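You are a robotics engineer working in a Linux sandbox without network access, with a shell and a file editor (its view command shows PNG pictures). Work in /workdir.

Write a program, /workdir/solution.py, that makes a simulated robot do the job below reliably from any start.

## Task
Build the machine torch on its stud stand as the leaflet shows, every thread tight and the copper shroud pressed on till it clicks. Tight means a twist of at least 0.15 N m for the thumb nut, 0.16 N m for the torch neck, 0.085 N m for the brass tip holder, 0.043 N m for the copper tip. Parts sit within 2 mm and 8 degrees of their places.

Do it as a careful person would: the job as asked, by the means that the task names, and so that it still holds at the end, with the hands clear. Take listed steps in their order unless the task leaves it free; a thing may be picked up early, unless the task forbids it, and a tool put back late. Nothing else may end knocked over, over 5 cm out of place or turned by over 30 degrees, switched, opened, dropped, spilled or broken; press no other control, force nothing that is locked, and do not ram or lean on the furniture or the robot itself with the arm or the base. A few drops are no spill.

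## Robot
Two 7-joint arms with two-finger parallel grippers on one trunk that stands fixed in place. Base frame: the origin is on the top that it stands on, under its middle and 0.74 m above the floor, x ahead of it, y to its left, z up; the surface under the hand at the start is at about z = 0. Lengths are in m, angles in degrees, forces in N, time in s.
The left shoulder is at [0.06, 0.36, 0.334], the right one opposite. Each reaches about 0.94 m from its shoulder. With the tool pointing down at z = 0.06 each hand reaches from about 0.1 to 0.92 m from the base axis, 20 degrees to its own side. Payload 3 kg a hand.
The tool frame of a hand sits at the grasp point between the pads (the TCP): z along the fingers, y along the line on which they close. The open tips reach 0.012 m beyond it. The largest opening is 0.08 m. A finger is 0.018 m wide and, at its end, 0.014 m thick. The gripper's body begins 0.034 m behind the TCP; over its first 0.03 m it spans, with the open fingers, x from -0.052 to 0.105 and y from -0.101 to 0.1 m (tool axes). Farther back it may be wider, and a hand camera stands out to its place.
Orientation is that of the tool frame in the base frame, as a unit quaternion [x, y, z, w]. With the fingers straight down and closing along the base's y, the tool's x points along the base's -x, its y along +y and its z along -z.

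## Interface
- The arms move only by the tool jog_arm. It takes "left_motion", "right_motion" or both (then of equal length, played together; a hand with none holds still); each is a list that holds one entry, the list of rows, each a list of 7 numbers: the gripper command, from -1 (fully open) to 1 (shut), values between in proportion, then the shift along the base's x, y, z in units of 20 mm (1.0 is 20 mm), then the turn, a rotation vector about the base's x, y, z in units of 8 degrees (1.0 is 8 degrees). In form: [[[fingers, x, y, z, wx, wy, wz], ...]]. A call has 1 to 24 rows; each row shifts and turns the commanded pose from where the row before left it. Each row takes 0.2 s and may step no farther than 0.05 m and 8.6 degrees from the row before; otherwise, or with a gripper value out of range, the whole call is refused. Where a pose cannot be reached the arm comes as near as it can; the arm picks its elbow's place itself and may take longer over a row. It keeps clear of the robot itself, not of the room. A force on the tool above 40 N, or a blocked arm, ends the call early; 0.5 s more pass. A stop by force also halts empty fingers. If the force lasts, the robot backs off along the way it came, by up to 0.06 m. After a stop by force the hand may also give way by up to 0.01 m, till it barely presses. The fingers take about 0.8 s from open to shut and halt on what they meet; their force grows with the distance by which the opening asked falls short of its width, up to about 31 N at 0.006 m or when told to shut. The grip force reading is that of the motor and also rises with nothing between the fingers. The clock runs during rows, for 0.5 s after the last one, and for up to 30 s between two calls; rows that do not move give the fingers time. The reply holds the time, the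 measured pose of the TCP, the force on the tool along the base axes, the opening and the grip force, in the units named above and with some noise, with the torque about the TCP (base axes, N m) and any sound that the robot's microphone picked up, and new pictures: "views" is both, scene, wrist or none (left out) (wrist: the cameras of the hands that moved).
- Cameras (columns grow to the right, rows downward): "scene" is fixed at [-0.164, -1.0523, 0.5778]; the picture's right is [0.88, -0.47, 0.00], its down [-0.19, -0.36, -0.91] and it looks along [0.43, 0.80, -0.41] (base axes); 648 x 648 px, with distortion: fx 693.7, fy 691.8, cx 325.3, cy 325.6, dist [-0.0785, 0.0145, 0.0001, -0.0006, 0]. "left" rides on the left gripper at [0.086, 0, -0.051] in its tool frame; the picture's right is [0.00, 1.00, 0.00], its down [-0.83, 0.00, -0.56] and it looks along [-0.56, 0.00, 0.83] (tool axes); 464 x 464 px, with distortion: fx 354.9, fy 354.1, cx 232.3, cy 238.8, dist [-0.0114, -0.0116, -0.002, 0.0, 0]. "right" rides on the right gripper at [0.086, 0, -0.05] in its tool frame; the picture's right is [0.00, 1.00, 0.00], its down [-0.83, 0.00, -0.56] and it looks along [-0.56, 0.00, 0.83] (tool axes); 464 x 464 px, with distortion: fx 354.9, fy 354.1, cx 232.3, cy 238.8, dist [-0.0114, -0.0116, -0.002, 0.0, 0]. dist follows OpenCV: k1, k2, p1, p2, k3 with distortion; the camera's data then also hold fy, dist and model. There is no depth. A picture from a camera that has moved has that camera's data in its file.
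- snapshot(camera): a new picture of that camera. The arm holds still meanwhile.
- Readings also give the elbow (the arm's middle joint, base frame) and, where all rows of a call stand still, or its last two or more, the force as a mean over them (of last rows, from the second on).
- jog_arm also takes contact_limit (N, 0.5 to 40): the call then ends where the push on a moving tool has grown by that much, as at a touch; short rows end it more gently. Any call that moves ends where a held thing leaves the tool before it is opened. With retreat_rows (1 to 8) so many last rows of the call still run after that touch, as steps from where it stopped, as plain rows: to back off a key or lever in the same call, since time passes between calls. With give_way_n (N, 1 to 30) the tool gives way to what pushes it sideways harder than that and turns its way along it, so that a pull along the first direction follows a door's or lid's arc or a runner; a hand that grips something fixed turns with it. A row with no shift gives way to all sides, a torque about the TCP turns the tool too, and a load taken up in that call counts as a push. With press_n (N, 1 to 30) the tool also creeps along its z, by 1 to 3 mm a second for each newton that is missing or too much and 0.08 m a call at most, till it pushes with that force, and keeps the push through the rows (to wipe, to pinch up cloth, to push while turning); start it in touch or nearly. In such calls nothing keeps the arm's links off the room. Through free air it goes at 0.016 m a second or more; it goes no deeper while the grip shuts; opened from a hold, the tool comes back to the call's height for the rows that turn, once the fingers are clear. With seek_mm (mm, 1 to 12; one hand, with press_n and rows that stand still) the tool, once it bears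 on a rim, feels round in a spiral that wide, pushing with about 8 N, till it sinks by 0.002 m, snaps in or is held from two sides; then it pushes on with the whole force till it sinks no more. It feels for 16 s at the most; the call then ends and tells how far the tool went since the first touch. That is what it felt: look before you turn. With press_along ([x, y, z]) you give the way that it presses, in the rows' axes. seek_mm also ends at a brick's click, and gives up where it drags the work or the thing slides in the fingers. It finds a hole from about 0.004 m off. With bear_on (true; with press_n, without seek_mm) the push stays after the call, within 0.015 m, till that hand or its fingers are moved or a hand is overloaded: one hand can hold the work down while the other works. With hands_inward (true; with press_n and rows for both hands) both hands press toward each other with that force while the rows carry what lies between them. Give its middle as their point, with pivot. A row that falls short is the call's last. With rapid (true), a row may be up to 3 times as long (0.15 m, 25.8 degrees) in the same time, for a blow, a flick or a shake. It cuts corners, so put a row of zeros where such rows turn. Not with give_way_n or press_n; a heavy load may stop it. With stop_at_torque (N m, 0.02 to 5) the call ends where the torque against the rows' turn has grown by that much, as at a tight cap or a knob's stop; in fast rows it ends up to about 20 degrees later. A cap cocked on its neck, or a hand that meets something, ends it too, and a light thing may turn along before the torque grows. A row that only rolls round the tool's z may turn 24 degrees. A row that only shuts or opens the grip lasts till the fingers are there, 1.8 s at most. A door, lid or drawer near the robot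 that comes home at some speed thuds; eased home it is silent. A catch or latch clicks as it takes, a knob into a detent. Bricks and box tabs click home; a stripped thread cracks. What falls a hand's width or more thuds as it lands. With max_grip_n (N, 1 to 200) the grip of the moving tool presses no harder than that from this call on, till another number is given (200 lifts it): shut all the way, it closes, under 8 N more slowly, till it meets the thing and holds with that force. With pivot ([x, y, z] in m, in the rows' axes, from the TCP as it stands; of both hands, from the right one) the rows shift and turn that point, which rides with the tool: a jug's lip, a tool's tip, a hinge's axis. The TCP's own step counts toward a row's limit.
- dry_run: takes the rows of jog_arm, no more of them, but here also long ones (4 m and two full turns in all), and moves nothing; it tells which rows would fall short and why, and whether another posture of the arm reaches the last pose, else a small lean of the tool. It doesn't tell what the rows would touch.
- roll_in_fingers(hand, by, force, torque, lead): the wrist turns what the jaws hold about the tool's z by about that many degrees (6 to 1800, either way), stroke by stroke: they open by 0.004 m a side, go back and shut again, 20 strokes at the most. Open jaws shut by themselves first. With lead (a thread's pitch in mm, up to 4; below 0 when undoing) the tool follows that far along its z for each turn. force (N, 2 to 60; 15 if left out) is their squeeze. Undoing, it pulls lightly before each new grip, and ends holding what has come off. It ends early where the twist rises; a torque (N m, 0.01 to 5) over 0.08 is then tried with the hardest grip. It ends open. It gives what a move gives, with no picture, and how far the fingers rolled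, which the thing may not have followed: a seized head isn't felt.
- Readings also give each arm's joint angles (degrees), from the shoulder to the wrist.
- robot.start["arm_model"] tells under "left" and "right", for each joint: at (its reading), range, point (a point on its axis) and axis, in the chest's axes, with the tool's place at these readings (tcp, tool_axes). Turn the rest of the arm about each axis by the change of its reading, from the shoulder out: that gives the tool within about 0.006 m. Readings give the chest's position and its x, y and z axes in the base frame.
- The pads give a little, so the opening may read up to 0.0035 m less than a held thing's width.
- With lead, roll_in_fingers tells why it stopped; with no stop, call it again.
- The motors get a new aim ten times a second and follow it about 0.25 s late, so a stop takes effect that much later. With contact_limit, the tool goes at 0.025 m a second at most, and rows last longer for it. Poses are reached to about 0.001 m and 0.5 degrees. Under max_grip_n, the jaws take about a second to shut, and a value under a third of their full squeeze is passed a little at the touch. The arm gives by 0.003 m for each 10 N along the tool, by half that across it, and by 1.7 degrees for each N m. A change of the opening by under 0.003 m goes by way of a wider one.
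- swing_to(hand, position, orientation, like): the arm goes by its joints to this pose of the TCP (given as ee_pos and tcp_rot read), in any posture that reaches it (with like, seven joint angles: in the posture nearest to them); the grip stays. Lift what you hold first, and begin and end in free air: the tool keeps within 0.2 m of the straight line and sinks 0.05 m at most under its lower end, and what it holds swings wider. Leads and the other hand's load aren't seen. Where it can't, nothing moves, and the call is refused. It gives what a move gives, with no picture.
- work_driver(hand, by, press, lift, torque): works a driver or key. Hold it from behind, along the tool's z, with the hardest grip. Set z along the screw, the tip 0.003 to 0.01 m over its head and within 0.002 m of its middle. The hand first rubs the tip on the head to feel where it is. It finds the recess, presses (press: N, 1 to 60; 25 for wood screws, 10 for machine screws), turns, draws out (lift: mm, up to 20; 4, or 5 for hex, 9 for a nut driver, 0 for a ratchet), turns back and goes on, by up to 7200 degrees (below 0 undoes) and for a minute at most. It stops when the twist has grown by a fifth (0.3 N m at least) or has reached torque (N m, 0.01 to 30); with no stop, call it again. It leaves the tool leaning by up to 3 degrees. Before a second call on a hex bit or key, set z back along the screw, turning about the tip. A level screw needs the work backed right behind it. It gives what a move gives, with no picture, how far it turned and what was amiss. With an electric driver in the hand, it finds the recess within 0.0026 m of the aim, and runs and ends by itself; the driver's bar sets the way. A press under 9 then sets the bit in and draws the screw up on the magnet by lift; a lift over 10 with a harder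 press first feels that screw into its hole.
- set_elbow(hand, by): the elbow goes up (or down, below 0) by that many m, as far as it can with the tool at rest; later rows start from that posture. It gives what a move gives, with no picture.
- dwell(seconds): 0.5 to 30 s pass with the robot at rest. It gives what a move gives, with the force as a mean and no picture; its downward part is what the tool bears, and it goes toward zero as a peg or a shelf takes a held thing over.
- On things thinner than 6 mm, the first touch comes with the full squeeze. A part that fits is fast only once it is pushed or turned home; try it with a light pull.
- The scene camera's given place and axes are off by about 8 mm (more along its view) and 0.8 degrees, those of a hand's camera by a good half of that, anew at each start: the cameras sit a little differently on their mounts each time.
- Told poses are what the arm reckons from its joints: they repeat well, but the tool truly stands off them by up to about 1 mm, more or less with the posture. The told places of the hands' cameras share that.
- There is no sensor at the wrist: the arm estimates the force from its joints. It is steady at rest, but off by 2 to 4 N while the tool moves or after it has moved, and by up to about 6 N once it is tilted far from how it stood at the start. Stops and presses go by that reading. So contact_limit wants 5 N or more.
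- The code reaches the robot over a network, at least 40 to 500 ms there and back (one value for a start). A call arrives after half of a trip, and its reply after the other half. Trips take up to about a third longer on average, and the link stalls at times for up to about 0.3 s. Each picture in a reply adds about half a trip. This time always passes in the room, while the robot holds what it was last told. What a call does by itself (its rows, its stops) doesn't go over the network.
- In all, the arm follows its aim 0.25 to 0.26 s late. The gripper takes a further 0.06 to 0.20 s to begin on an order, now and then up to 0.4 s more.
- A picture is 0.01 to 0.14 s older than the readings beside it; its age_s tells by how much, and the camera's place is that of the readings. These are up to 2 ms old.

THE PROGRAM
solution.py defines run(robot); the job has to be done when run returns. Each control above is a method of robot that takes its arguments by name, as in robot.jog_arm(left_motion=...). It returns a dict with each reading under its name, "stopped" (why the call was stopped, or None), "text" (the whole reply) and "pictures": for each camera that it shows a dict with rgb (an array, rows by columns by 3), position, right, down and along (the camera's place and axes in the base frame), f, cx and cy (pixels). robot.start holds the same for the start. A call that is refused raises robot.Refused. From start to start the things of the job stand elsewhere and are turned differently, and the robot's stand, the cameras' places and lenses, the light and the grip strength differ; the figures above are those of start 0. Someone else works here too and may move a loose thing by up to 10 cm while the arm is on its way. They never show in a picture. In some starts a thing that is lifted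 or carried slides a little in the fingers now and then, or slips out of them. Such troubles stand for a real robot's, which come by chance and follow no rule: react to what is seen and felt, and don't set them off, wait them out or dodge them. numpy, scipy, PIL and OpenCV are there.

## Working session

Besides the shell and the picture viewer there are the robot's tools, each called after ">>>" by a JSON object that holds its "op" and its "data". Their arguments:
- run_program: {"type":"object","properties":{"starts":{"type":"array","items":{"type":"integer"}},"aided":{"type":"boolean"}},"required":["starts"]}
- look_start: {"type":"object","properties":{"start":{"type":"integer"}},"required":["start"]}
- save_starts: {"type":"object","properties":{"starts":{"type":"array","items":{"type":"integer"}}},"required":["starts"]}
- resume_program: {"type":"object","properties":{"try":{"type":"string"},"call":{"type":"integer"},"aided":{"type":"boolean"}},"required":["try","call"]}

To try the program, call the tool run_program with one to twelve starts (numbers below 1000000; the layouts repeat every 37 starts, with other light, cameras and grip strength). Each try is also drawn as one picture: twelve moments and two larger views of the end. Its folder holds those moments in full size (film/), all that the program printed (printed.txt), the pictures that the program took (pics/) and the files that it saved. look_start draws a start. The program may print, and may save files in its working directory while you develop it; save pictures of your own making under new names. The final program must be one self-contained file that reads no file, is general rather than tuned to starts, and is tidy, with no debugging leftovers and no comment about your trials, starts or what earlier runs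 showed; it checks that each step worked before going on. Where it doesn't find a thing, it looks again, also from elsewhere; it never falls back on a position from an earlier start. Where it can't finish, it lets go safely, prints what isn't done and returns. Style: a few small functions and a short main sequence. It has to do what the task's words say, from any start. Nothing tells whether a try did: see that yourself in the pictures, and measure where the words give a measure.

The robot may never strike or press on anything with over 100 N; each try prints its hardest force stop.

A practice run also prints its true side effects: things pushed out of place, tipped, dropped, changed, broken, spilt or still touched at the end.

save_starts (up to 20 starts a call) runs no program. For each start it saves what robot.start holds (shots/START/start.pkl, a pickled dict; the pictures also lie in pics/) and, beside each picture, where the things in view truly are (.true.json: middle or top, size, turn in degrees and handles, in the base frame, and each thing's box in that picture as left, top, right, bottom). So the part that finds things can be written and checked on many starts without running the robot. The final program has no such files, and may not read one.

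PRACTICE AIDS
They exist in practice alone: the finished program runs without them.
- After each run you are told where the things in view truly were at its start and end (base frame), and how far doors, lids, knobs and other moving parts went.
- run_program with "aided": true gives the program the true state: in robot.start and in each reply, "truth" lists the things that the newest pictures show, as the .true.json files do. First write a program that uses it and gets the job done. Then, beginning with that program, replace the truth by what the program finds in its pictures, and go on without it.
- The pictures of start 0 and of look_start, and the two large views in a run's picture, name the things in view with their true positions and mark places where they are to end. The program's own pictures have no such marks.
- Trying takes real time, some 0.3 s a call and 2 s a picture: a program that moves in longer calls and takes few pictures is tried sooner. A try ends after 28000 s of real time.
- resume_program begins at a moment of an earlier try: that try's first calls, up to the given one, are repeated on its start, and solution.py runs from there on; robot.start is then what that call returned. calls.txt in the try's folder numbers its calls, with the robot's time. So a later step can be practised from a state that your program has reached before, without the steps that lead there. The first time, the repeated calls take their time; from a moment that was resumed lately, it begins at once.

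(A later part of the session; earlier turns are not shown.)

>>> {"op": "run_program", "data": {"starts": [157,158,160,163,166,170,173,175,178,180,182,184], "aided": true}}

```text
start 157: the program ran to its end; ended at 2506 s after 1339 calls; force stops 0; side effects: none; picture: runs/032_start157/film.png
truly, at the start (base frame, m): insulating plate middle [0.176, 0.082, 0.023], turned -99.0 degrees; die spring middle [0.47, 0.116, 0.012], turned 93.0 degrees; die spring middle [0.189, 0.193, 0.024], turned -120.0 degrees; die spring middle [0.198, 0.277, 0.012], turned 139.0 degrees; die spring middle [0.489, 0.09, 0.012], turned 73.0 degrees; neck plate middle [0.421, -0.149, 0.019], turned -127.0 degrees; insulator ring middle [0.228, -0.399, 0.017], turned -39.0 degrees; gas diffuser middle [0.235, -0.268, 0.01], turned 2.0 degrees; thumb nut middle [0.401, -0.526, 0.008], turned -155.0 degrees; thumb nut middle [0.35, -0.246, 0.008], turned 77.0 degrees; torch neck middle [0.171, -0.389, 0.043], turned -65.0 degrees; brass tip holder middle [0.254, -0.163, 0.02], turned -132.0 degrees; copper tip middle [0.36, -0.475, 0.027], turned -5.0 degrees; copper shroud middle [0.468, -0.5, 0.029], turned 18.0 degrees; leaflet middle [0.631, -0.247, 0.133], turned -88.0 degrees; blue neck board middle [0.335, -0.399, 0.011], turned -90.0 degrees
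truly, at the end (base frame, m): insulating plate middle [0.29, -0.179, 0.026], turned -90.0 degrees; spring housing middle [0.29, -0.18, 0.038], turned 90.0 degrees; neck plate middle [0.291, -0.18, 0.065], turned -90.0 degrees; insulator ring middle [0.228, -0.399, 0.017], turned -39.0 degrees; gas diffuser middle [0.235, -0.268, 0.01], turned 2.0 degrees; thumb nut middle [0.29, -0.228, 0.075], turned 65.0 degrees; thumb nut middle [0.29, -0.132, 0.075], turned 76.0 degrees; torch neck middle [0.171, -0.389, 0.043], turned -65.0 degrees; brass tip holder middle [0.404, -0.054, 0.012], turned -27.0 degrees; copper tip middle [0.36, -0.475, 0.027], turned -5.0 degrees; copper shroud middle [0.468, -0.5, 0.029], turned 18.0 degrees
trying again: the left hand is held up
trying again: the left hand is held up
trying again: the left hand is held up
trying again: the left hand is held up
trying again: the left hand is held up
trying again: the left hand is held up
trying again: the left hand is held up
trying again: the left hand is held up
trying again: the left hand is held up
trying again: the left hand is held up
trying again: the left hand is held up
trying again: the left hand is held up
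trying again: the left hand is held up
trying again: the left hand is held up
trying again: the left hand is held up
trying again: the left hand is held up
trying again: the left hand is held up
trying again: the left hand is held up
stopped: too many mishaps. Not done: torch neck, insulator ring, brass tip holder, gas diffuser, copper tip, copper shroud

start 158: the program ran to its end; ended at 1696 s after 806 calls; force stops 2, the hardest at 40 N; side effects: none; picture: runs/032_start158/film.png
truly, at the start (base frame, m): insulating plate middle [0.233, 0.12, 0.023], turned -86.0 degrees; spring housing middle [0.191, 0.257, 0.02], turned -75.0 degrees; die spring middle [0.503, 0.182, 0.012], turned -38.0 degrees; die spring middle [0.305, 0.287, 0.024], turned -22.0 degrees; die spring middle [0.388, 0.248, 0.024], turned 157.0 degrees; neck plate middle [0.39, -0.102, 0.019], turned -105.0 degrees; insulator ring middle [0.369, 0.0, 0.005], turned -144.0 degrees; gas diffuser middle [0.303, -0.152, 0.018], turned 94.0 degrees; thumb nut middle [0.471, -0.352, 0.008], turned -35.0 degrees; thumb nut middle [0.183, -0.082, 0.008], turned 62.0 degrees; torch neck middle [0.316, -0.455, 0.014], turned -178.0 degrees; brass tip holder middle [0.276, -0.46, 0.012], turned 152.0 degrees; copper tip middle [0.18, -0.36, 0.015], turned -118.0 degrees; copper shroud middle [0.192, -0.311, 0.029], turned 115.0 degrees; leaflet middle [0.626, -0.152, 0.133], turned -87.0 degrees; blue neck board middle [0.321, -0.293, 0.011], turned -91.0 degrees
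truly, at the end (base frame, m): insulating plate middle [0.29, -0.079, 0.026], turned -90.0 degrees; spring housing middle [0.289, -0.079, 0.038], turned -90.0 degrees; die spring middle [0.521, 0.09, 0.012], turned -36.0 degrees; die spring middle [0.301, -0.06, 0.046], turned -66.0 degrees; die spring middle [0.278, -0.098, 0.046], turned -85.0 degrees; die spring middle [0.301, -0.098, 0.046], turned 20.0 degrees; neck plate middle [0.39, -0.102, 0.019], turned -105.0 degrees; insulator ring middle [0.369, 0.0, 0.005], turned -144.0 degrees; gas diffuser middle [0.352, -0.252, 0.022], turned -136.0 degrees; thumb nut middle [0.471, -0.352, 0.008], turned -35.0 degrees; thumb nut middle [0.183, -0.082, 0.008], turned 62.0 degrees; torch neck middle [0.443, -0.004, 0.043], turned -100.0 degrees; brass tip holder middle [0.276, -0.46, 0.012], turned 152.0 degrees; copper tip middle [0.25, -0.44, 0.005], turned 9.0 degrees; copper shroud middle [0.192, -0.31, 0.029], turned 114.0 degrees; rusty roll middle [0.415, -1.24, 0.023], turned -90.0 degrees
trying again: the hand finds no way behind the copper tip
trying again: the torch neck has slid down to a thinner end
trying again: the left hand is held up
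trying again: the copper tip is not where it was
trying again: the insulating plate slipped out of the fingers
trying again: the die spring is not where it was
trying again: the die spring is not where it was
trying again: the die spring is not where it was
stopped: no die spring is in sight. Not done: die spring, neck plate, thumb nut, thumb nut, torch neck, insulator ring, brass tip holder, gas diffuser, copper tip, copper shroud

start 160: the program ran to its end; ended at 2418 s after 1249 calls; force stops 1, the hardest at 40 N; side effects: none; picture: runs/032_start160/film.png
truly, at the start (base frame, m): insulating plate middle [0.209, 0.273, 0.023], turned -90.0 degrees; spring housing middle [0.41, 0.468, 0.016], turned -6.0 degrees; die spring middle [0.189, 0.126, 0.012], turned -58.0 degrees; die spring middle [0.307, 0.225, 0.024], turned 161.0 degrees; die spring middle [0.358, 0.384, 0.024], turned 161.0 degrees; die spring middle [0.489, 0.267, 0.012], turned 46.0 degrees; neck plate middle [0.443, 0.026, 0.019], turned -102.0 degrees; insulator ring middle [0.25, -0.014, 0.013], turned -126.0 degrees; gas diffuser middle [0.418, -0.347, 0.01], turned -20.0 degrees; thumb nut middle [0.397, -0.283, 0.02], turned 128.0 degrees; thumb nut middle [0.28, -0.064, 0.016], turned -79.0 degrees; torch neck middle [0.271, -0.149, 0.055], turned 85.0 degrees; brass tip holder middle [0.165, -0.012, 0.012], turned 160.0 degrees; copper tip middle [0.236, -0.275, 0.027], turned 71.0 degrees; copper shroud middle [0.167, -0.136, 0.029], turned -179.0 degrees; leaflet middle [0.622, 0.009, 0.133], turned -92.0 degrees
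truly, at the end (base frame, m): insulating plate middle [0.289, 0.019, 0.026], turned -90.0 degrees; spring housing middle [0.29, 0.02, 0.038], turned -89.0 degrees; neck plate middle [0.291, 0.021, 0.065], turned -90.0 degrees; thumb nut middle [0.29, -0.028, 0.075], turned 13.0 degrees; thumb nut middle [0.29, 0.068, 0.075], turned -50.0 degrees; torch neck middle [0.291, 0.021, 0.115], turned 33.0 degrees; copper tip middle [0.291, 0.021, 0.181], turned 40.0 degrees; copper shroud middle [0.291, 0.021, 0.169], turned -81.0 degrees
trying again: the insulating plate is not where it was
the torch is built

start 163: the program ran to its end; ended at 2187 s after 1260 calls; force stops 0; side effects: none; picture: runs/032_start163/film.png
truly, at the start (base frame, m): spring housing middle [0.239, 0.041, 0.027], turned -73.0 degrees; die spring middle [0.467, -0.166, 0.012], turned -47.0 degrees; die spring middle [0.203, 0.232, 0.012], turned 163.0 degrees; die spring middle [0.369, -0.144, 0.012], turned -116.0 degrees; die spring middle [0.473, 0.107, 0.012], turned -175.0 degrees; neck plate middle [0.22, -0.153, 0.019], turned -108.0 degrees; insulator ring middle [0.184, -0.554, 0.005], turned 23.0 degrees; gas diffuser middle [0.421, -0.114, 0.01], turned -160.0 degrees; thumb nut middle [0.371, -0.486, 0.02], turned 89.0 degrees; thumb nut middle [0.329, -0.301, 0.02], turned 117.0 degrees; torch neck middle [0.368, -0.398, 0.055], turned -11.0 degrees; brass tip holder middle [0.191, -0.505, 0.012], turned -146.0 degrees; copper tip middle [0.469, -0.364, 0.015], turned 100.0 degrees; copper shroud middle [0.454, -0.401, 0.029], turned -167.0 degrees; leaflet middle [0.615, -0.211, 0.133], turned -87.0 degrees; blue neck board middle [0.33, -0.391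, 0.011], turned -92.0 degrees
truly, at the end (base frame, m): insulating plate middle [0.29, -0.18, 0.026], turned -89.0 degrees; spring housing middle [0.291, -0.18, 0.038], turned -90.0 degrees; neck plate middle [0.29, -0.18, 0.065], turned -90.0 degrees; insulator ring middle [0.29, -0.18, 0.145], turned -134.0 degrees; gas diffuser middle [0.29, -0.18, 0.159], turned -170.0 degrees; thumb nut middle [0.29, -0.228, 0.075], turned -97.0 degrees; thumb nut middle [0.29, -0.132, 0.075], turned -19.0 degrees; torch neck middle [0.29, -0.18, 0.115], turned 35.0 degrees; brass tip holder middle [0.29, -0.18, 0.161], turned -137.0 degrees; copper tip middle [0.29, -0.18, 0.181], turned -59.0 degrees; copper shroud middle [0.29, -0.18, 0.169], turned -134.0 degrees
trying again: the spring housing slipped out of the fingers
trying again: the thumb nut is not where it was
trying again: the thumb nut is not where it was
the torch is built

start 166: the program ran to its end; ended at 1729 s after 1036 calls; force stops 0; side effects: none; picture: runs/032_start166/film.png
truly, at the start (base frame, m): insulating plate middle [0.26, 0.315, 0.023], turned -90.0 degrees; spring housing middle [0.39, 0.55, 0.008], turned -169.0 degrees; die spring middle [0.176, 0.156, 0.012], turned 97.0 degrees; die spring middle [0.207, 0.485, 0.012], turned 137.0 degrees; die spring middle [0.194, 0.321, 0.012], turned 166.0 degrees; die spring middle [0.457, 0.471, 0.024], turned 124.0 degrees; neck plate middle [0.355, 0.318, 0.031], turned -55.0 degrees; insulator ring middle [0.418, -0.107, 0.005], turned 83.0 degrees; gas diffuser middle [0.181, 0.013, 0.022], turned -130.0 degrees; thumb nut middle [0.097, -0.174, 0.008], turned 6.0 degrees; thumb nut middle [0.211, 0.138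, 0.008], turned -44.0 degrees; torch neck middle [0.127, -0.118, 0.055], turned 165.0 degrees; brass tip holder middle [0.205, 0.193, 0.012], turned 145.0 degrees; copper tip middle [0.234, 0.182, 0.015], turned -25.0 degrees; copper shroud middle [0.426, 0.16, 0.029], turned 78.0 degrees; leaflet middle [0.628, 0.066, 0.133], turned -84.0 degrees
truly, at the end (base frame, m): insulating plate middle [0.29, 0.12, 0.026], turned -90.0 degrees; spring housing middle [0.29, 0.119, 0.038], turned -90.0 degrees; neck plate middle [0.291, 0.121, 0.065], turned -90.0 degrees; insulator ring middle [0.291, 0.121, 0.145], turned -180.0 degrees; gas diffuser middle [0.181, 0.013, 0.022], turned -130.0 degrees; thumb nut middle [0.29, 0.072, 0.075], turned 17.0 degrees; thumb nut middle [0.29, 0.168, 0.075], turned -140.0 degrees; torch neck middle [0.291, 0.121, 0.115], turned -23.0 degrees; brass tip holder middle [0.436, 0.01, 0.006], turned -150.0 degrees; copper tip middle [0.234, 0.182, 0.015], turned -25.0 degrees; copper shroud middle [0.426, 0.16, 0.029], turned 78.0 degrees
trying again: the brass tip holder is not in its place
trying again: the hands have no room for the brass tip holder
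trying again: the hands have no room for the brass tip holder
trying again: the hands have no room for the brass tip holder
trying again: the hands have no room for the brass tip holder
trying again: the hands have no room for the brass tip holder
trying again: the hands have no room for the brass tip holder
trying again: the hands have no room for the brass tip holder
trying again: the hands have no room for the brass tip holder
trying again: the hands have no room for the brass tip holder
trying again: the hands have no room for the brass tip holder
trying again: the hands have no room for the brass tip holder
stopped: too many mishaps. Not done: brass tip holder, gas diffuser, copper tip, copper shroud

start 170: the program ran to its end; ended at 1965 s after 1165 calls; force stops 0; side effects: none; picture: runs/032_start170/film.png
truly, at the start (base frame, m): insulating plate middle [0.245, 0.214, 0.023], turned -90.0 degrees; spring housing middle [0.363, 0.316, 0.027], turned 99.0 degrees; die spring middle [0.396, -0.002, 0.012], turned 103.0 degrees; die spring middle [0.236, 0.047, 0.012], turned 157.0 degrees; die spring middle [0.263, 0.426, 0.012], turned -70.0 degrees; die spring middle [0.235, 0.434, 0.012], turned 77.0 degrees; neck plate middle [0.488, 0.291, 0.026], turned -13.0 degrees; insulator ring middle [0.176, 0.05, 0.005], turned 70.0 degrees; gas diffuser middle [0.412, -0.208, 0.022], turned -91.0 degrees; thumb nut middle [0.271, -0.326, 0.008], turned -88.0 degrees; thumb nut middle [0.207, -0.207, 0.008], turned 75.0 degrees; torch neck middle [0.447, -0.003, 0.043], turned -72.0 degrees; brass tip holder middle [0.395, -0.342, 0.012], turned 68.0 degrees; copper tip middle [0.293, -0.276, 0.027], turned 95.0 degrees; copper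 shroud middle [0.441, -0.289, 0.041], turned 72.0 degrees; leaflet middle [0.627, -0.015, 0.133], turned -83.0 degrees
truly, at the end (base frame, m): insulating plate middle [0.29, 0.02, 0.026], turned -90.0 degrees; spring housing middle [0.29, 0.019, 0.038], turned 90.0 degrees; neck plate middle [0.29, 0.02, 0.065], turned 90.0 degrees; insulator ring middle [0.291, 0.02, 0.145], turned 37.0 degrees; gas diffuser middle [0.291, 0.021, 0.159], turned -61.0 degrees; thumb nut middle [0.29, -0.028, 0.075], turned 38.0 degrees; thumb nut middle [0.29, 0.068, 0.075], turned -26.0 degrees; torch neck middle [0.29, 0.02, 0.115], turned -51.0 degrees; brass tip holder middle [0.29, 0.02, 0.161], turned 9.0 degrees; copper tip middle [0.29, 0.02, 0.181], turned -179.0 degrees; copper shroud middle [0.29, 0.02, 0.169], turned 132.0 degrees
trying again: the brass tip holder is not where it was
trying again: the copper tip is not where it was
trying again: the copper tip is not where it was
the torch is built

start 173: the program ran to its end; ended at 2252 s after 1472 calls; force stops 0; side effects: none; picture: runs/032_start173/film.png
truly, at the start (base frame, m): insulating plate middle [0.21, 0.115, 0.023], turned -90.0 degrees; spring housing middle [0.333, -0.068, 0.008], turned 129.0 degrees; die spring middle [0.179, 0.321, 0.012], turned 179.0 degrees; die spring middle [0.188, 0.216, 0.024], turned 58.0 degrees; die spring middle [0.284, 0.211, 0.024], turned 82.0 degrees; die spring middle [0.157, 0.038, 0.012], turned 167.0 degrees; neck plate middle [0.375, 0.237, 0.031], turned 94.0 degrees; insulator ring middle [0.381, -0.055, 0.005], turned 89.0 degrees; gas diffuser middle [0.218, -0.374, 0.022], turned 166.0 degrees; thumb nut middle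 [0.265, -0.42, 0.008], turned 101.0 degrees; thumb nut middle [0.119, 0.019, 0.008], turned 156.0 degrees; torch neck middle [0.2, -0.184, 0.055], turned 101.0 degrees; brass tip holder middle [0.141, -0.256, 0.012], turned -58.0 degrees; copper tip middle [0.35, -0.453, 0.015], turned 81.0 degrees; copper shroud middle [0.301, -0.347, 0.041], turned -12.0 degrees; leaflet middle [0.547, -0.085, 0.133], turned -95.0 degrees
truly, at the end (base frame, m): insulating plate middle [0.24, -0.081, 0.026], turned -90.0 degrees; spring housing middle [0.241, -0.08, 0.038], turned 90.0 degrees; neck plate middle [0.24, -0.08, 0.065], turned 90.0 degrees; thumb nut middle [0.24, -0.032, 0.075], turned 78.0 degrees; thumb nut middle [0.24, -0.128, 0.075], turned 151.0 degrees; torch neck middle [0.24, -0.08, 0.115], turned -170.0 degrees; copper tip middle [0.24, -0.08, 0.181], turned -101.0 degrees; copper shroud middle [0.24, -0.08, 0.169], turned 89.0 degrees
trying again: the left hand is held up
trying again: the die spring is not where it was
trying again: the left hand is held up
the torch is built

start 175: the program ran to its end; ended at 2481 s after 1439 calls; force stops 0; side effects: none; picture: runs/032_start175/film.png
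truly, at the start (base frame, m): insulating plate middle [0.21, 0.165, 0.023], turned -90.0 degrees; spring housing middle [0.308, 0.312, 0.026], turned 98.0 degrees; die spring middle [0.194, 0.4, 0.012], turned -113.0 degrees; die spring middle [0.453, 0.226, 0.012], turned -13.0 degrees; die spring middle [0.149, 0.278, 0.012], turned -179.0 degrees; die spring middle [0.143, 0.175, 0.012], turned 160.0 degrees; neck plate middle [0.3, 0.019, 0.02], turned 101.0 degrees; insulator ring middle [0.354, -0.084, 0.005], turned -65.0 degrees; gas diffuser middle [0.186, -0.024, 0.01], turned 105.0 degrees; thumb nut middle [0.351, -0.296, 0.02], turned 133.0 degrees; thumb nut middle [0.233, -0.172, 0.008], turned -157.0 degrees; torch neck middle [0.23, -0.229, 0.055], turned 137.0 degrees; brass tip holder middle [0.268, -0.211, 0.024], turned -69.0 degrees; copper tip middle [0.232, 0.054, 0.023], turned 112.0 degrees; copper shroud middle [0.141, -0.195, 0.029], turned -157.0 degrees; leaflet middle [0.559, -0.028, 0.133], turned -94.0 degrees
truly, at the end (base frame, m): insulating plate middle [0.24, -0.03, 0.026], turned -90.0 degrees; spring housing middle [0.239, -0.03, 0.038], turned -90.0 degrees; neck plate middle [0.241, -0.03, 0.065], turned -90.0 degrees; thumb nut middle [0.24, -0.078, 0.075], turned -57.0 degrees; thumb nut middle [0.24, 0.018, 0.075], turned -53.0 degrees; torch neck middle [0.241, -0.03, 0.115], turned 45.0 degrees; copper tip middle [0.241, -0.03, 0.181], turned 150.0 degrees; copper shroud middle [0.241, -0.03, 0.169], turned 114.0 degrees; new roll middle [0.215, -1.19, 0.023], turned -90.0 degrees; green roll board middle [0.29, -1.191, 0.013], turned -90.0 degrees; new roll middle [0.215, -1.265, 0.023], turned -90.0 degrees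; rusty roll middle [0.365, -1.19, 0.023], turned -90.0 degrees
trying again: the left hand is held up
the torch is built

start 178: the program ran to its end; ended at 1900 s after 1238 calls; force stops 1, the hardest at 40 N; side effects: none; picture: runs/032_start178/film.png
truly, at the start (base frame, m): insulating plate middle [0.258, 0.229, 0.023], turned -89.0 degrees; spring housing middle [0.438, 0.445, 0.016], turned -85.0 degrees; die spring middle [0.409, 0.308, 0.024], turned -93.0 degrees; die spring middle [0.361, 0.449, 0.012], turned 155.0 degrees; die spring middle [0.35, 0.312, 0.024], turned 31.0 degrees; die spring middle [0.372, 0.185, 0.024], turned -96.0 degrees; neck plate middle [0.324, 0.098, 0.02], turned 155.0 degrees; insulator ring middle [0.389, -0.014, 0.005], turned 37.0 degrees; gas diffuser middle [0.168, 0.056, 0.01], turned 48.0 degrees; thumb nut middle [0.181, -0.274, 0.008], turned -119.0 degrees; thumb nut middle [0.173, -0.109, 0.008], turned 54.0 degrees; torch neck middle [0.448, -0.213, 0.055], turned 3.0 degrees; brass tip holder middle [0.235, 0.03, 0.012], turned -177.0 degrees; copper tip middle [0.206, 0.024, 0.015], turned -127.0 degrees; copper shroud middle [0.285, -0.341, 0.029], turned 120.0 degrees; leaflet middle [0.619, 0.034, 0.133], turned -90.0 degrees
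truly, at the end (base frame, m): insulating plate middle [0.29, 0.02, 0.026], turned -90.0 degrees; spring housing middle [0.289, 0.02, 0.038], turned -90.0 degrees; neck plate middle [0.291, 0.021, 0.065], turned -90.0 degrees; thumb nut middle [0.29, 0.068, 0.075], turned 113.0 degrees; thumb nut middle [0.29, -0.028, 0.075], turned -1.0 degrees; torch neck middle [0.291, 0.021, 0.115], turned 93.0 degrees; copper tip middle [0.291, 0.021, 0.181], turned -151.0 degrees; copper shroud middle [0.291, 0.021, 0.169], turned -101.0 degrees
trying again: the insulator ring is not where it was
trying again: the insulator ring is not where it was
the torch is built

start 180: the program ran to its end; ended at 2393 s after 1213 calls; force stops 0; side effects: none; picture: runs/032_start180/film.png
truly, at the start (base frame, m): insulating plate middle [0.26, 0.115, 0.023], turned -90.0 degrees; spring housing middle [0.478, 0.205, 0.017], turned -33.0 degrees; die spring middle [0.276, 0.333, 0.012], turned -41.0 degrees; die spring middle [0.219, 0.236, 0.012], turned -141.0 degrees; die spring middle [0.389, 0.062, 0.024], turned -28.0 degrees; die spring middle [0.272, 0.235, 0.024], turned 81.0 degrees; neck plate middle [0.414, -0.073, 0.019], turned -154.0 degrees; insulator ring middle [0.134, -0.07, 0.005], turned 162.0 degrees; gas diffuser middle [0.214, 0.003, 0.01], turned -80.0 degrees; thumb nut middle [0.205, -0.107, 0.008], turned 163.0 degrees; thumb nut middle [0.355, -0.297, 0.02], turned -9.0 degrees; torch neck middle [0.341, -0.448, 0.043], turned -140.0 degrees; brass tip holder middle [0.488, -0.324, 0.012], turned 24.0 degrees; copper tip middle [0.243, -0.2, 0.027], turned 174.0 degrees; copper shroud middle [0.343, -0.383, 0.041], turned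 -107.0 degrees; leaflet middle [0.614, -0.095, 0.133], turned -91.0 degrees
truly, at the end (base frame, m): insulating plate middle [0.29, -0.081, 0.026], turned -91.0 degrees; spring housing middle [0.291, -0.08, 0.038], turned -90.0 degrees; neck plate middle [0.29, -0.08, 0.065], turned 90.0 degrees; thumb nut middle [0.29, -0.032, 0.075], turned 162.0 degrees; thumb nut middle [0.29, -0.128, 0.075], turned -79.0 degrees; torch neck middle [0.29, -0.08, 0.115], turned -123.0 degrees; copper tip middle [0.29, -0.08, 0.181], turned -138.0 degrees; copper shroud middle [0.29, -0.08, 0.169], turned 145.0 degrees
trying again: the spring housing slipped out of the fingers
trying again: the die spring is not where it was
trying again: the die spring is not where it was
the torch is built

start 182: the program ran to its end; ended at 2110 s after 1376 calls; force stops 1, the hardest at 40 N; side effects: none; picture: runs/032_start182/film.png
truly, at the start (base frame, m): insulating plate middle [0.263, 0.232, 0.023], turned -91.0 degrees; spring housing middle [0.168, 0.2, 0.008], turned 65.0 degrees; die spring middle [0.456, 0.2, 0.024], turned -77.0 degrees; die spring middle [0.449, 0.008, 0.012], turned 8.0 degrees; die spring middle [0.199, 0.111, 0.012], turned -74.0 degrees; die spring middle [0.335, 0.408, 0.024], turned -60.0 degrees; neck plate middle [0.489, 0.31, 0.026], turned 156.0 degrees; insulator ring middle [0.099, -0.147, 0.005], turned 107.0 degrees; gas diffuser middle [0.192, -0.233, 0.01], turned -92.0 degrees; thumb nut middle [0.445, -0.074, 0.008], turned 130.0 degrees; thumb nut middle [0.408, -0.009, 0.01], turned 87.0 degrees; torch neck middle [0.392, -0.011, 0.027], turned 92.0 degrees; brass tip holder middle [0.255, 0.028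, 0.02], turned -118.0 degrees; copper tip middle [0.271, -0.33, 0.015], turned 109.0 degrees; copper shroud middle [0.343, -0.065, 0.014], turned -21.0 degrees; leaflet middle [0.62, -0.045, 0.133], turned -102.0 degrees
truly, at the end (base frame, m): insulating plate middle [0.291, 0.02, 0.026], turned -90.0 degrees; spring housing middle [0.29, 0.02, 0.038], turned 90.0 degrees; neck plate middle [0.29, 0.021, 0.065], turned 91.0 degrees; thumb nut middle [0.29, -0.028, 0.075], turned 39.0 degrees; thumb nut middle [0.29, 0.068, 0.075], turned 68.0 degrees; torch neck middle [0.29, 0.021, 0.115], turned -74.0 degrees; copper tip middle [0.29, 0.021, 0.181], turned 83.0 degrees; copper shroud middle [0.29, 0.021, 0.169], turned -93.0 degrees; rusty roll middle [0.415, -1.14, 0.023], turned -90.0 degrees; green roll board middle [0.34, -1.141, 0.013], turned -90.0 degrees; new roll middle [0.265, -1.14, 0.023], turned -90.0 degrees
trying again: the thumb nut is not where it was
the torch is built

start 184: the program ran to its end; ended at 2121 s after 1298 calls; force stops 0; side effects: none; picture: runs/032_start184/film.png
truly, at the start (base frame, m): insulating plate middle [0.25, 0.207, 0.023], turned -88.0 degrees; spring housing middle [0.17, -0.008, 0.008], turned -30.0 degrees; die spring middle [0.46, 0.07, 0.012], turned -166.0 degrees; die spring middle [0.33, 0.426, 0.012], turned -33.0 degrees; die spring middle [0.236, 0.391, 0.024], turned 49.0 degrees; die spring middle [0.511, 0.256, 0.012], turned -160.0 degrees; neck plate middle [0.402, 0.144, 0.031], turned 174.0 degrees; insulator ring middle [0.367, -0.307, 0.01], turned 142.0 degrees; gas diffuser middle [0.357, 0.029, 0.01], turned -95.0 degrees; thumb nut middle [0.228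, -0.324, 0.008], turned -103.0 degrees; thumb nut middle [0.235, -0.273, 0.02], turned 81.0 degrees; torch neck middle [0.358, -0.188, 0.055], turned -141.0 degrees; brass tip holder middle [0.335, -0.088, 0.012], turned 114.0 degrees; copper tip middle [0.383, -0.116, 0.027], turned -108.0 degrees; copper shroud middle [0.384, -0.049, 0.029], turned 131.0 degrees; leaflet middle [0.633, 0.003, 0.133], turned -98.0 degrees
truly, at the end (base frame, m): insulating plate middle [0.29, 0.021, 0.026], turned -89.0 degrees; spring housing middle [0.29, 0.02, 0.038], turned -89.0 degrees; neck plate middle [0.29, 0.02, 0.065], turned 90.0 degrees; gas diffuser middle [0.29, 0.021, 0.159], turned 90.0 degrees; thumb nut middle [0.29, 0.068, 0.075], turned -115.0 degrees; thumb nut middle [0.29, -0.028, 0.075], turned 95.0 degrees; brass tip holder middle [0.29, 0.02, 0.161], turned 51.0 degrees; copper shroud middle [0.29, 0.02, 0.169], turned -150.0 degrees; green roll board middle [0.34, -1.141, 0.013], turned -90.0 degrees
trying again: the thumb nut is not where it was
the torch is built
```

```bash
cd /workdir; grep -av "^#" runs/032_start157/log.txt | grep -an "" | sed -n '/clear_the_stand/,$p' | grep -aE "MISHAP|PICK|ASIDE|CHECK|checkpoint|RAKE|clear_the|mount" | cut -c1-200 | tail -70
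```

```text
23:ASIDE torch neck [ 0.17  -0.389  0.042]
26:PICK torch neck left 8.1 -30.0 [-6.  0. 47.] 30
29:MISHAP the left hand is held up
30:ASIDE torch neck [ 0.17  -0.389  0.042]
33:PICK torch neck left 9.4 -30.0 [-6.  0. 47.] 30
36:MISHAP the left hand is held up
37:ASIDE torch neck [ 0.17  -0.389  0.042]
40:PICK torch neck left 9.3 -30.0 [-6.   0.  68.9] 30
43:MISHAP the left hand is held up
44:ASIDE brass tip holder [ 0.254 -0.163  0.02 ]
46:PICK brass tip holder left 3.4 10.0 [-3.3  0.  27.9] 10
50:CHECKPOINT mount insulating plate cpu=100 233
53:PICK insulating plate left 5.7 10.0 [-29.3   0.   10.9] 10
67:CHECKPOINT mount spring housing cpu=110 273
69:PICK spring housing left 2.7 0.0 [-14.   0.  17.] 17
81:CHECKPOINT mount die spring cpu=120 315
84:PICK die spring left 1.6 0.0 [ 0.   0.  26.5] 0
96:CHECKPOINT mount die spring cpu=128 355
99:PICK die spring right 2.3 0.0 [ 0.   0.  26.5] 0
111:CHECKPOINT mount die spring cpu=136 401
113:PICK die spring left 1.6 0.0 [ 0.   0.  26.5] 0
125:CHECKPOINT mount die spring cpu=144 443
127:PICK die spring right 5.9 170.0 [ 0.7  0.  -2.4] 11
139:CHECKPOINT mount neck plate cpu=154 490
142:PICK neck plate right 2.7 0.0 [30.  0. 21.] 0
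154:CHECKPOINT mount thumb nut cpu=168 525
157:PICK thumb nut right 3.3 10.0 [-3.3  0.  15.7] 10
185:   twist stopped in row 5 (left hand): the torque grew by the amount asked; the commanded pose is now the measured one [0.16, -0.24, 0.07]
186:CHECKPOINT mount thumb nut cpu=191 668
191:PICK thumb nut right 3.6 10.0 [ 0.7  0.  14.7] 10
218:   twist stopped in row 13 (left hand): the torque grew by the amount asked; the commanded pose is now the measured one [0.23, 0.0, 0.1]
219:CHECKPOINT clear_the_stand  cpu=215 807
220:ASIDE torch neck [ 0.171 -0.389  0.042]
223:PICK torch neck left 8.2 -30.0 [-6.  0. 47.] 30
226:MISHAP the left hand is held up
227:ASIDE torch neck [ 0.171 -0.389  0.042]
230:PICK torch neck left 9.5 -30.0 [-6.  0. 47.] 30
233:MISHAP the left hand is held up
234:ASIDE torch neck [ 0.171 -0.389  0.042]
237:PICK torch neck left 9.8 -30.0 [-6.   0.  68.9] 30
240:MISHAP the left hand is held up
241:CHECKPOINT mount torch neck cpu=266 915
244:ASIDE torch neck [ 0.171 -0.389  0.042]
245:PICK torch neck left 7.6 -30.0 [-8.  0. 48.] 30
248:MISHAP the left hand is held up
251:ASIDE torch neck [ 0.17  -0.389  0.042]
252:PICK torch neck left 9.2 -40.0 [-6.6  0.  69.5] 40
255:MISHAP the left hand is held up
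258:ASIDE torch neck [ 0.17  -0.389  0.042]
259:PICK torch neck left 9.3 -30.0 [-6.   0.  61.9] 30
262:MISHAP the left hand is held up
265:PICK torch neck left 11.3 -30.0 [-6.   0.  62.9] 30
268:MISHAP the left hand is held up
271:PICK torch neck left 16.7 -30.0 [-6.  0. 47.] 30
274:MISHAP the left hand is held up
277:PICK torch neck left 16.1 -30.0 [-6.   0.  66.9] 30
280:MISHAP the left hand is held up
283:PICK torch neck left 14.2 -30.0 [-6.   0.  70.9] 30
286:MISHAP the left hand is held up
289:PICK torch neck left 15.6 -30.0 [-6.   0.  64.9] 30
292:MISHAP the left hand is held up
295:PICK torch neck left 13.0 -30.0 [-6.   0.  64.9] 30
298:MISHAP the left hand is held up
301:ASIDE torch neck [ 0.171 -0.389  0.042]
302:PICK torch neck left 13.5 -30.0 [-6.   0.  67.9] 30
305:MISHAP the left hand is held up
308:PICK torch neck left 16.1 -30.0 [-6.   0.  63.9] 30
311:MISHAP the left hand is held up
314:PICK torch neck left 11.7 -30.0 [-6.   0.  67.9] 30
317:MISHAP the left hand is held up
```

```bash
cd /workdir; cat dev/f.sh; cat dev/harness.py | head -70
```

```text
f () 
{ 
    awk -v a=$2 -v b=$3 '/^#[0-9]+ /{n=substr($1,2)+0} n>=a&&n<=b' runs/$1/log.txt | sed -e "s/jog_arm //; s/'\(left\|right\)_motion': /\1 /; s/ rt=[0-9]*//; s/ t=None//; s/{'camera': '\([a-z]*\)'}/\1/; s/'//g; s/{stops so far[^}]*}//; s/{head pan[^}]*}//" | cut -c1-${4:-250}
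}

# ---- development harness
import pickle as _pk, time as _tm, os as _os, sys as _sys, traceback as _tb
np.set_printoptions(precision=4,suppress=True,linewidth=220)
class Logged:
    def __init__(s,robot,n=0):
        s._r=robot; s.Refused=robot.Refused; s.start=robot.start; s.n=n; s.t0=_tm.time(); s.f=open('calls.pkl','wb'); s.txt=open('log.txt','w',buffering=1)
        _pk.dump(('start',{},dict(robot.start),n),s.f); globals()['note']=s.note
    def note(s,*a): print(*a,file=s.txt)
    def __getattr__(s,name):
        fn=getattr(s._r,name)
        def call(**kw):
            short={k:(f'{len(v[0])}x{np.round(v[0][0],3).tolist()}' if k.endswith('motion') else np.round(v,3).tolist() if isinstance(v,(list,float)) else v) for k,v in kw.items() if k!='orientation'}
            if name=='swing_to': short=kw['hand']+str(np.round(kw['like']).astype(int).tolist())
            try: r=fn(**kw)
            except s.Refused as e:
                s.note(f'#- {name} {short} REFUSED {e}'); raise
            s.n+=1
            _pk.dump((name,kw,dict(r),s.n),s.f); s.f.flush()
            h=kw.get('hand') or ('left' if 'left_motion' in kw else 'right' if 'right_motion' in kw else None)
            o=''
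            if h and name!='dry_run' or name=='dwell':
                for h in ([h] if h else ['left','right']):
                    o+=f" p={r.get(h+'_ee_pos')} F={r.get(h+'_wrist_force')} M={r.get(h+'_moment')} g={r.get(h+'_finger_gap')} {r.get(h+'_grasp_force')}N"
            extra={k:v for k,v in r.items() if k not in('text','pictures','truth','time_s','stopped','arm_model','taken') and not k.startswith(('left_','right_','chest','left joints','right joints','stopped in'))}
            more=[l for l in r['text'].split('\n') if l.strip() and not l.startswith(('time_s','left_','right_','chest','stopped in','left joints','right joints')) and l.split(':')[0] not in extra] if name!='snapshot' else ''
            s.note(f"#{s.n} t={r.get('time_s')} rt={_tm.time()-s.t0:.0f} {name} {short}{o} {('STOP '+str(r['stopped']).split('; the commanded')[0].replace('the force on the tool changed by as much as was asked','TOUCH').replace('stopped in row ','')) if r['stopped'] else ''} {extra or ''} {more or ''}")
            return r
        return call
import copyreg as _cr
class _P(_pk.Pickler):
    def persistent_id(s,o):
        if isinstance(o,Logged): return 'robot'
        if isinstance(o,type) and globals().get(o.__name__) is o and o.__module__==Cell.__module__: return o.__name__
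    def reducer_override(s,o):
        if not isinstance(o,(type,Logged)) and globals().get(type(o).__name__) is type(o) and type(o).__module__==Cell.__module__: return (_cr._reconstructor,(type(o),object,None),o.__dict__)
        return NotImplemented
def checkpoint(cell,name,**extra):
    with open(f'state_{cell.robot.n}.pkl','wb') as f: _P(f).dump((cell,extra))
    cell.robot.note('CHECKPOINT',name,cell.robot.n)
def restore(robot,run,n):
    class U(_pk.Unpickler):
        def persistent_load(s,k): return robot if k=='robot' else globals()[k]
    return U(open(f'/workdir/runs/{run}/state_{n}.pkl','rb')).load()
def note(*a): pass
def off_truth(cell,thing):
    T=[t for t in cell.readings.get('truth',[]) if t['name']==thing.kind]
    if not T: return ''
    t=min(T,key=lambda t:np.linalg.norm(np.array(t['centre'])-thing.middle)); d=(thing.middle-t['centre'])*1000
    return f"<{d[0]:.0f} {d[1]:.0f} {d[2]:.0f} t{angle(thing.axis,UP):.0f}/{t['tilt']}>"
```

```bash
cd /workdir; . dev/f.sh; f 032_start157 808 875 420 | grep -av "^#.*snapshot" | head -70
```

```text
#808 t=1423.6 swing_to right[-125, 10, 0, 120, 0, 50, 77] p=[-0.2649, -0.8287, 0.24] F=[1.3, 1.3, 0.1] M=[-0.29, 0.2, 0.02] g=0.0312 0.1N   
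#809 t=1425.5 swing_to left[53, 25, 17, 109, -10, 48, -58] p=[0.2895, -0.2259, 0.1849] F=[-0.1, 0.4, 0.4] M=[0.22, -0.17, 0.0] g=0.0308 0.0N   
#810 t=1427.7 swing_to left[50, 37, 17, 96, 27, 58, -2] p=[0.2562, -0.2691, 0.1544] F=[-0.6, 1.6, 1.6] M=[0.15, -0.33, -0.25] g=0.0308 0.1N   
#811 t=1430.0 swing_to left[48, 49, 18, 83, 64, 69, 54] p=[0.2514, -0.3423, 0.1771] F=[-0.8, 3.7, 1.7] M=[0.1, -0.26, 0.03] g=0.0308 0.1N   
#812 t=1431.2 swing_to left[49, 58, 17, 79, 63, 67, 49] p=[0.2512, -0.3424, 0.098] F=[-0.1, 2.1, 2.1] M=[0.07, -0.37, -0.21] g=0.0308 0.1N   
#814 t=1434.1 swing_to left[38, 33, 19, 95, 63, 79, 55] p=[0.2988, -0.2671, 0.2837] F=[0.1, 1.3, 1.5] M=[0.12, -0.33, -0.25] g=0.0308 0.1N   
#815 t=1435.8 swing_to left[28, 8, 19, 110, 64, 91, 60] p=[0.2935, -0.1546, 0.4178] F=[-1.0, 1.7, 1.4] M=[0.18, -0.51, -0.1] g=0.0308 0.0N   
#816 t=1436.8 swing_to left[28, 13, 23, 112, 64, 91, 64] p=[0.2548, -0.1672, 0.3728] F=[-1.0, 2.5, 1.9] M=[0.14, -0.36, -0.18] g=0.0308 0.1N   
#817 t=1439.5 swing_to left[-7, -3, 15, 109, 33, 92, 64] p=[0.5259, 0.1813, 0.4382] F=[-1.2, 0.4, 0.5] M=[0.11, -0.12, -0.07] g=0.0308 0.1N   
#818 t=1441.9 swing_to left[-44, -20, 7, 106, 2, 94, 63] p=[0.4187, 0.6053, 0.5609] F=[-0.7, -0.5, 0.2] M=[0.34, -0.3, -0.3] g=0.0308 0.0N   
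#819 t=1444.6 swing_to left[-50, 10, 0, 120, 0, 50, 50] p=[0.4275, 0.7982, 0.2401] F=[-1.1, -1.0, -0.6] M=[0.14, -0.21, -0.06] g=0.0308 0.0N   
#820 t=1448.1 swing_to right[-70, 16, 0, 155, 19, 79, 3] p=[0.1704, -0.4825, 0.0976] F=[-2.1, 3.1, 1.9] M=[-0.32, 0.1, 0.02] g=0.0312 0.0N   
   refresh torch neck True 0.61 [ 170.6 -388.9   41.7] [ 0.   0.3 -0.2] 0 <-0 0 -1 t0/0>
   refresh insulator ring False 0.74 [ 227.8 -398.7   15.7] [ 0.1  0.4 -0. ] 0 <-0 0 -1 t0/0>
PICK torch neck left 8.2 -30.0 [-6.  0. 47.] 30
#822 t=1451.1 swing_to right[-98, 13, 1, 138, 10, 64, 3] p=[0.0377, -0.7274, 0.111] F=[1.9, 3.1, 0.7] M=[-0.41, 0.27, -0.07] g=0.0312 0.0N   
#823 t=1452.9 swing_to right[-125, 10, 0, 120, 0, 50, 3] p=[-0.2657, -0.83, 0.2405] F=[2.7, 1.7, 2.0] M=[-0.27, 0.42, 0.11] g=0.0312 0.1N   
#824 t=1454.1 {left 1x[0.06, 0.0, 0.0, 0.0, 0.0, 0.0, 0.0]} p=[0.4271, 0.7979, 0.2407] F=[-1.5, -0.5, 0.3] M=[0.17, -0.22, -0.19] g=0.0378 0.0N   
#825 t=1456.9 swing_to left[-46, -20, 9, 106, 3, 94, 63] p=[0.4193, 0.6054, 0.5598] F=[-0.4, 0.1, -0.9] M=[-0.01, -0.14, -0.01] g=0.0378 0.0N   
#826 t=1458.2 swing_to left[-46, -11, 18, 108, 3, 94, 57] p=[0.4734, 0.5585, 0.4699] F=[-1.7, 1.1, 0.7] M=[0.17, -0.37, 0.04] g=0.0378 0.1N   
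#827 t=1460.1 swing_to left[-10, -11, 17, 108, -34, 69, 57] p=[0.6174, 0.3672, 0.5431] F=[-1.3, -0.3, -0.1] M=[0.23, -0.23, 0.11] g=0.0378 0.0N   
#828 t=1464.4 swing_to left[22, 12, 22, 73, -34, 80, -85] p=[0.6168, -0.0016, 0.5983] F=[-1.3, -0.5, -1.4] M=[0.29, -0.33, -0.09] g=0.0378 0.0N   
#829 t=1466.1 swing_to left[20, 40, 52, 76, -36, 80, -85] p=[0.4667, -0.2146, 0.3245] F=[-0.2, 0.0, 0.3] M=[0.15, -0.15, -0.09] g=0.0378 0.0N   
#830 t=1467.8 swing_to left[21, 68, 79, 79, -36, 80, -85] p=[0.235, -0.3063, 0.2523] F=[-0.9, -0.6, 1.7] M=[0.26, -0.3, -0.12] g=0.0378 0.1N   
#831 t=1469.5 swing_to left[43, 83, 69, 52, -40, 78, -93] p=[0.2134, -0.3872, 0.1125] F=[-1.4, -0.1, 2.3] M=[0.1, -0.34, -0.11] g=0.0378 0.0N   
#832 t=1470.5 {left 1x[0.06, 0.0, -0.0, -0.0, 0.0, 0.0, -0.0]} p=[0.2138, -0.3869, 0.1127] F=[-1.6, -0.4, 2.0] M=[0.1, -0.34, -0.14] g=0.0378 0.0N   
#833 t=1473.3 swing_to left[44, 81, 65, 52, -36, 77, -174] p=[0.2147, -0.3871, 0.1112] F=[-0.5, 0.6, 1.1] M=[0.24, -0.22, 0.0] g=0.0378 0.1N   
#835 t=1476.5 swing_to left[44, 81, 65, 52, -36, 77, -94] p=[0.215, -0.3867, 0.1115] F=[-1.1, 1.8, 0.9] M=[-0.03, -0.38, 0.03] g=0.0378 0.1N   
#836 t=1477.5 {left 1x[0.06, -0.04, -0.012, 0.006, 0.002, -0.006, -0.009]} p=[0.2143, -0.3867, 0.1113] F=[-0.8, 1.7, -0.1] M=[0.02, -0.24, -0.03] g=0.0378 0.1N   
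   home_in 0.66 0.62 [-0.1 -0.2  0.3] [-0.   0.  -1.2] <-0 -0 -1 t0/0>
#838 t=1479.6 {left 2x[0.06, -0.563, -0.039, -0.974, -0.0, 0.0, -0.078]} p=[0.1926, -0.3884, 0.0728] F=[-0.2, 0.8, 2.1] M=[0.17, -0.38, -0.09] g=0.0378 0.0N   
   home_in 0.64 0.61 [ 0.1 -0.3  0.3] [-0.   0.  -1.2] <-0 -0 -1 t0/0>
#840 t=1482.3 {left 1x[0.06, -0.442, -0.115, -0.779, -0.0, -0.0, 0.01], contact_limit: 10} p=[0.1826, -0.3907, 0.0567] F=[0.1, 0.3, 2.3] M=[0.16, -0.35, -0.05] g=0.0378 0.0N   
#841 t=1483.2 {left 1x[0.06, -0.3, -0.006, -0.52, 0.0, -0.0, -0.0], contact_limit: 8} p=[0.1828, -0.3907, 0.0569] F=[-0.1, 0.2, 1.7] M=[0.17, -0.35, -0.06] g=0.0378 0.0N  {left hand out of reach, approached as far as the arm can: "row 1 (row 1: the arm would meet the robots body; short by 0.012 m and 0.0 degrees)"} 
MISHAP the left hand is held up
#842 t=1484.3 {left 1x[-0.095, 0.0, 0.0, 0.0, 0.0, 0.0, 0.0]} p=[0.1828, -0.3906, 0.0569] F=[-0.2, 0.2, 1.8] M=[0.16, -0.35, -0.07] g=0.044 0.1N   
#843 t=1485.7 {left 3x[-0.095, 0.504, 0.008, 0.864, 0.0, 0.0, 0.0]} p=[0.213, -0.3897, 0.109] F=[-0.7, -0.5, 0.4] M=[0.32, -0.24, -0.16] g=0.044 0.0N   
ASIDE torch neck [ 0.171 -0.389  0.042]
#844 t=1494.9 swing_to left[3, 47, 87, 86, -17, 91, -91] p=[0.2622, -0.2039, 0.4281] F=[0.1, 0.9, 1.2] M=[0.18, -0.21, -0.02] g=0.044 0.2N   
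#845 t=1496.3 swing_to left[6, 29, 87, 86, -17, 91, -79] p=[0.1902, -0.2103, 0.4935] F=[-1.2, 0.1, 0.4] M=[0.13, -0.27, -0.18] g=0.044 0.0N   
#846 t=1498.7 swing_to left[31, 31, 44, 93, 28, 86, -15] p=[0.1674, -0.2344, 0.3266] F=[-0.9, 2.4, 1.5] M=[-0.02, -0.3, 0.07] g=0.044 0.2N   
#847 t=1501.1 swing_to left[55, 32, 0, 100, 72, 80, 49] p=[0.2702, -0.2606, 0.2369] F=[-1.0, 2.9, 2.2] M=[0.2, -0.31, 0.05] g=0.044 0.1N   
#848 t=1502.8 swing_to left[59, 57, 2, 78, 75, 74, 47] p=[0.2518, -0.3423, 0.097] F=[-0.5, 3.7, 2.0] M=[0.16, -0.43, 0.06] g=0.044 0.1N   
#850 t=1506.3 swing_to left[50, 8, -4, 110, 67, 94, 59] p=[0.2941, -0.155, 0.4173] F=[-1.1, 1.9, 1.8] M=[0.19, -0.23, -0.04] g=0.044 0.1N   
#851 t=1507.4 swing_to left[50, 13, 2, 112, 67, 94, 63] p=[0.236, -0.1747, 0.3611] F=[-0.3, 3.1, 3.2] M=[0.19, -0.53, 0.0] g=0.044 0.1N   
#852 t=1510.4 swing_to left[3, -3, 5, 109, 34, 94, 62] p=[0.521, 0.1751, 0.4421] F=[-1.3, 2.0, 0.7] M=[0.13, -0.23, -0.15] g=0.044 0.0N   
#853 t=1513.1 swing_to left[-44, -20, 7, 106, 2, 94, 60] p=[0.4193, 0.6056, 0.5602] F=[-1.7, -0.1, 0.1] M=[0.3, -0.3, 0.02] g=0.044 0.1N   
#854 t=1515.8 swing_to left[-50, 10, 0, 120, 0, 50, 47] p=[0.4277, 0.7974, 0.2409] F=[-0.9, -0.2, 1.3] M=[0.17, -0.04, -0.17] g=0.044 0.0N   
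#855 t=1517.9 swing_to right[-93, 17, 21, 156, 14, 77, 8] p=[0.1707, -0.4817, 0.0973] F=[-0.3, 1.5, 2.5] M=[-0.3, -0.05, -0.15] g=0.0312 0.1N   
   refresh torch neck True 0.56 [ 170.6 -388.9   42.2] [-0.1  0.3  0.2] 0 <-0 0 -1 t0/0>
   refresh insulator ring False 0.71 [ 227.7 -398.7   16. ] [-0.1 -0.   0.2] 0 <-0 0 -1 t0/0>
PICK torch neck left 9.5 -30.0 [-6.  0. 47.] 30
#857 t=1521.2 swing_to right[-125, 10, 0, 120, 0, 50, 8] p=[-0.266, -0.8294, 0.2409] F=[0.1, 1.5, 1.6] M=[-0.26, 0.05, -0.07] g=0.0312 0.0N   
#858 t=1522.3 {left 1x[0.06, 0.0, 0.0, 0.0, 0.0, 0.0, 0.0]} p=[0.4274, 0.7975, 0.2404] F=[-1.1, -0.3, 0.6] M=[0.34, -0.19, -0.11] g=0.0378 0.1N   
#859 t=1525.2 swing_to left[-40, -20, 4, 106, 1, 94, 61] p=[0.4199, 0.6065, 0.5606] F=[-0.8, 0.0, -0.1] M=[0.18, -0.15, -0.13] g=0.0378 0.1N   
#860 t=1527.1 swing_to left[-40, -11, 13, 108, 1, 94, 56] p=[0.4745, 0.5547, 0.4706] F=[-2.1, 1.0, 0.0] M=[0.36, -0.28, 0.01] g=0.0378 0.1N   
#861 t=1528.9 swing_to left[-7, -11, 14, 108, -34, 68, 56] p=[0.6168, 0.3731, 0.5425] F=[-1.2, 0.2, -0.7] M=[0.27, -0.17, -0.06] g=0.0378 0.1N   
#862 t=1532.0 swing_to left[-5, -10, 43, 98, -36, 58, -6] p=[0.5656, 0.0177, 0.6403] F=[-0.8, 0.4, -0.7] M=[0.09, -0.27, -0.07] g=0.0378 0.1N   
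#863 t=1534.4 swing_to left[-3, -9, 72, 87, -39, 48, -67] p=[0.2901, -0.2493, 0.7277] F=[-0.5, 0.2, -1.8] M=[0.15, -0.24, -0.07] g=0.0378 0.1N   
#864 t=1536.5 swing_to left[8, 34, 73, 74, -39, 57, -67] p=[0.4438, -0.2856, 0.5673] F=[-0.1, 0.1, -0.2] M=[0.35, -0.24, -0.31] g=0.0378 0.0N   
#865 t=1538.7 swing_to left[20, 76, 72, 62, -39, 66, -67] p=[0.4373, -0.3378, 0.2025] F=[-1.2, 1.2, 1.5] M=[0.08, -0.28, -0.13] g=0.0378 0.1N   
#866 t=1540.3 swing_to left[39, 76, 72, 57, -39, 80, -86] p=[0.2132, -0.384, 0.192] F=[-1.8, 0.6, 1.9] M=[0.04, -0.36, -0.14] g=0.0378 0.0N   
#867 t=1541.4 swing_to left[40, 82, 69, 57, -41, 74, -88] p=[0.214, -0.3843, 0.1126] F=[-0.9, 0.6, 1.1] M=[0.14, -0.39, -0.17] g=0.0378 0.1N   
#868 t=1542.3 {left 1x[0.06, 0.0, -0.0, -0.0, 0.0, 0.0, -0.0]} p=[0.2141, -0.3845, 0.1117] F=[-1.2, 1.0, 0.3] M=[0.1, -0.27, -0.14] g=0.0378 0.1N   
#869 t=1545.2 swing_to left[41, 80, 65, 57, -36, 73, -170] p=[0.214, -0.3836, 0.1117] F=[-0.2, 0.3, 0.4] M=[0.21, -0.35, -0.06] g=0.0378 0.2N   
#871 t=1548.4 swing_to left[41, 80, 65, 57, -36, 73, -90] p=[0.2145, -0.384, 0.1114] F=[0.1, -0.2, 1.5] M=[0.2, -0.33, -0.03] g=0.0378 0.1N   
#872 t=1549.3 {left 1x[0.06, -0.001, -0.009, 0.006, -0.006, -0.009, 0.01]} p=[0.2146, -0.3837, 0.1123] F=[0.0, 0.0, 1.6] M=[0.19, -0.33, -0.12] g=0.0378 0.1N   
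   home_in 0.69 0.66 [-0.  -0.2  0.3] [-0.   0.  -1.2] <-0 -0 -1 t0/0>
#874 t=1551.5 {left 2x[0.06, -0.559, -0.073, -0.974, -0.0, 0.0, -0.074]} p=[0.1924, -0.3872, 0.0733] F=[0.1, 0.2, 1.7] M=[0.2, -0.16, -0.05] g=0.0378 0.1N   
   home_in 0.68 0.66 [-0.  -0.2  0.3] [ 0.   0.  -1.8] <-0 -0 -1 t0/0>
```

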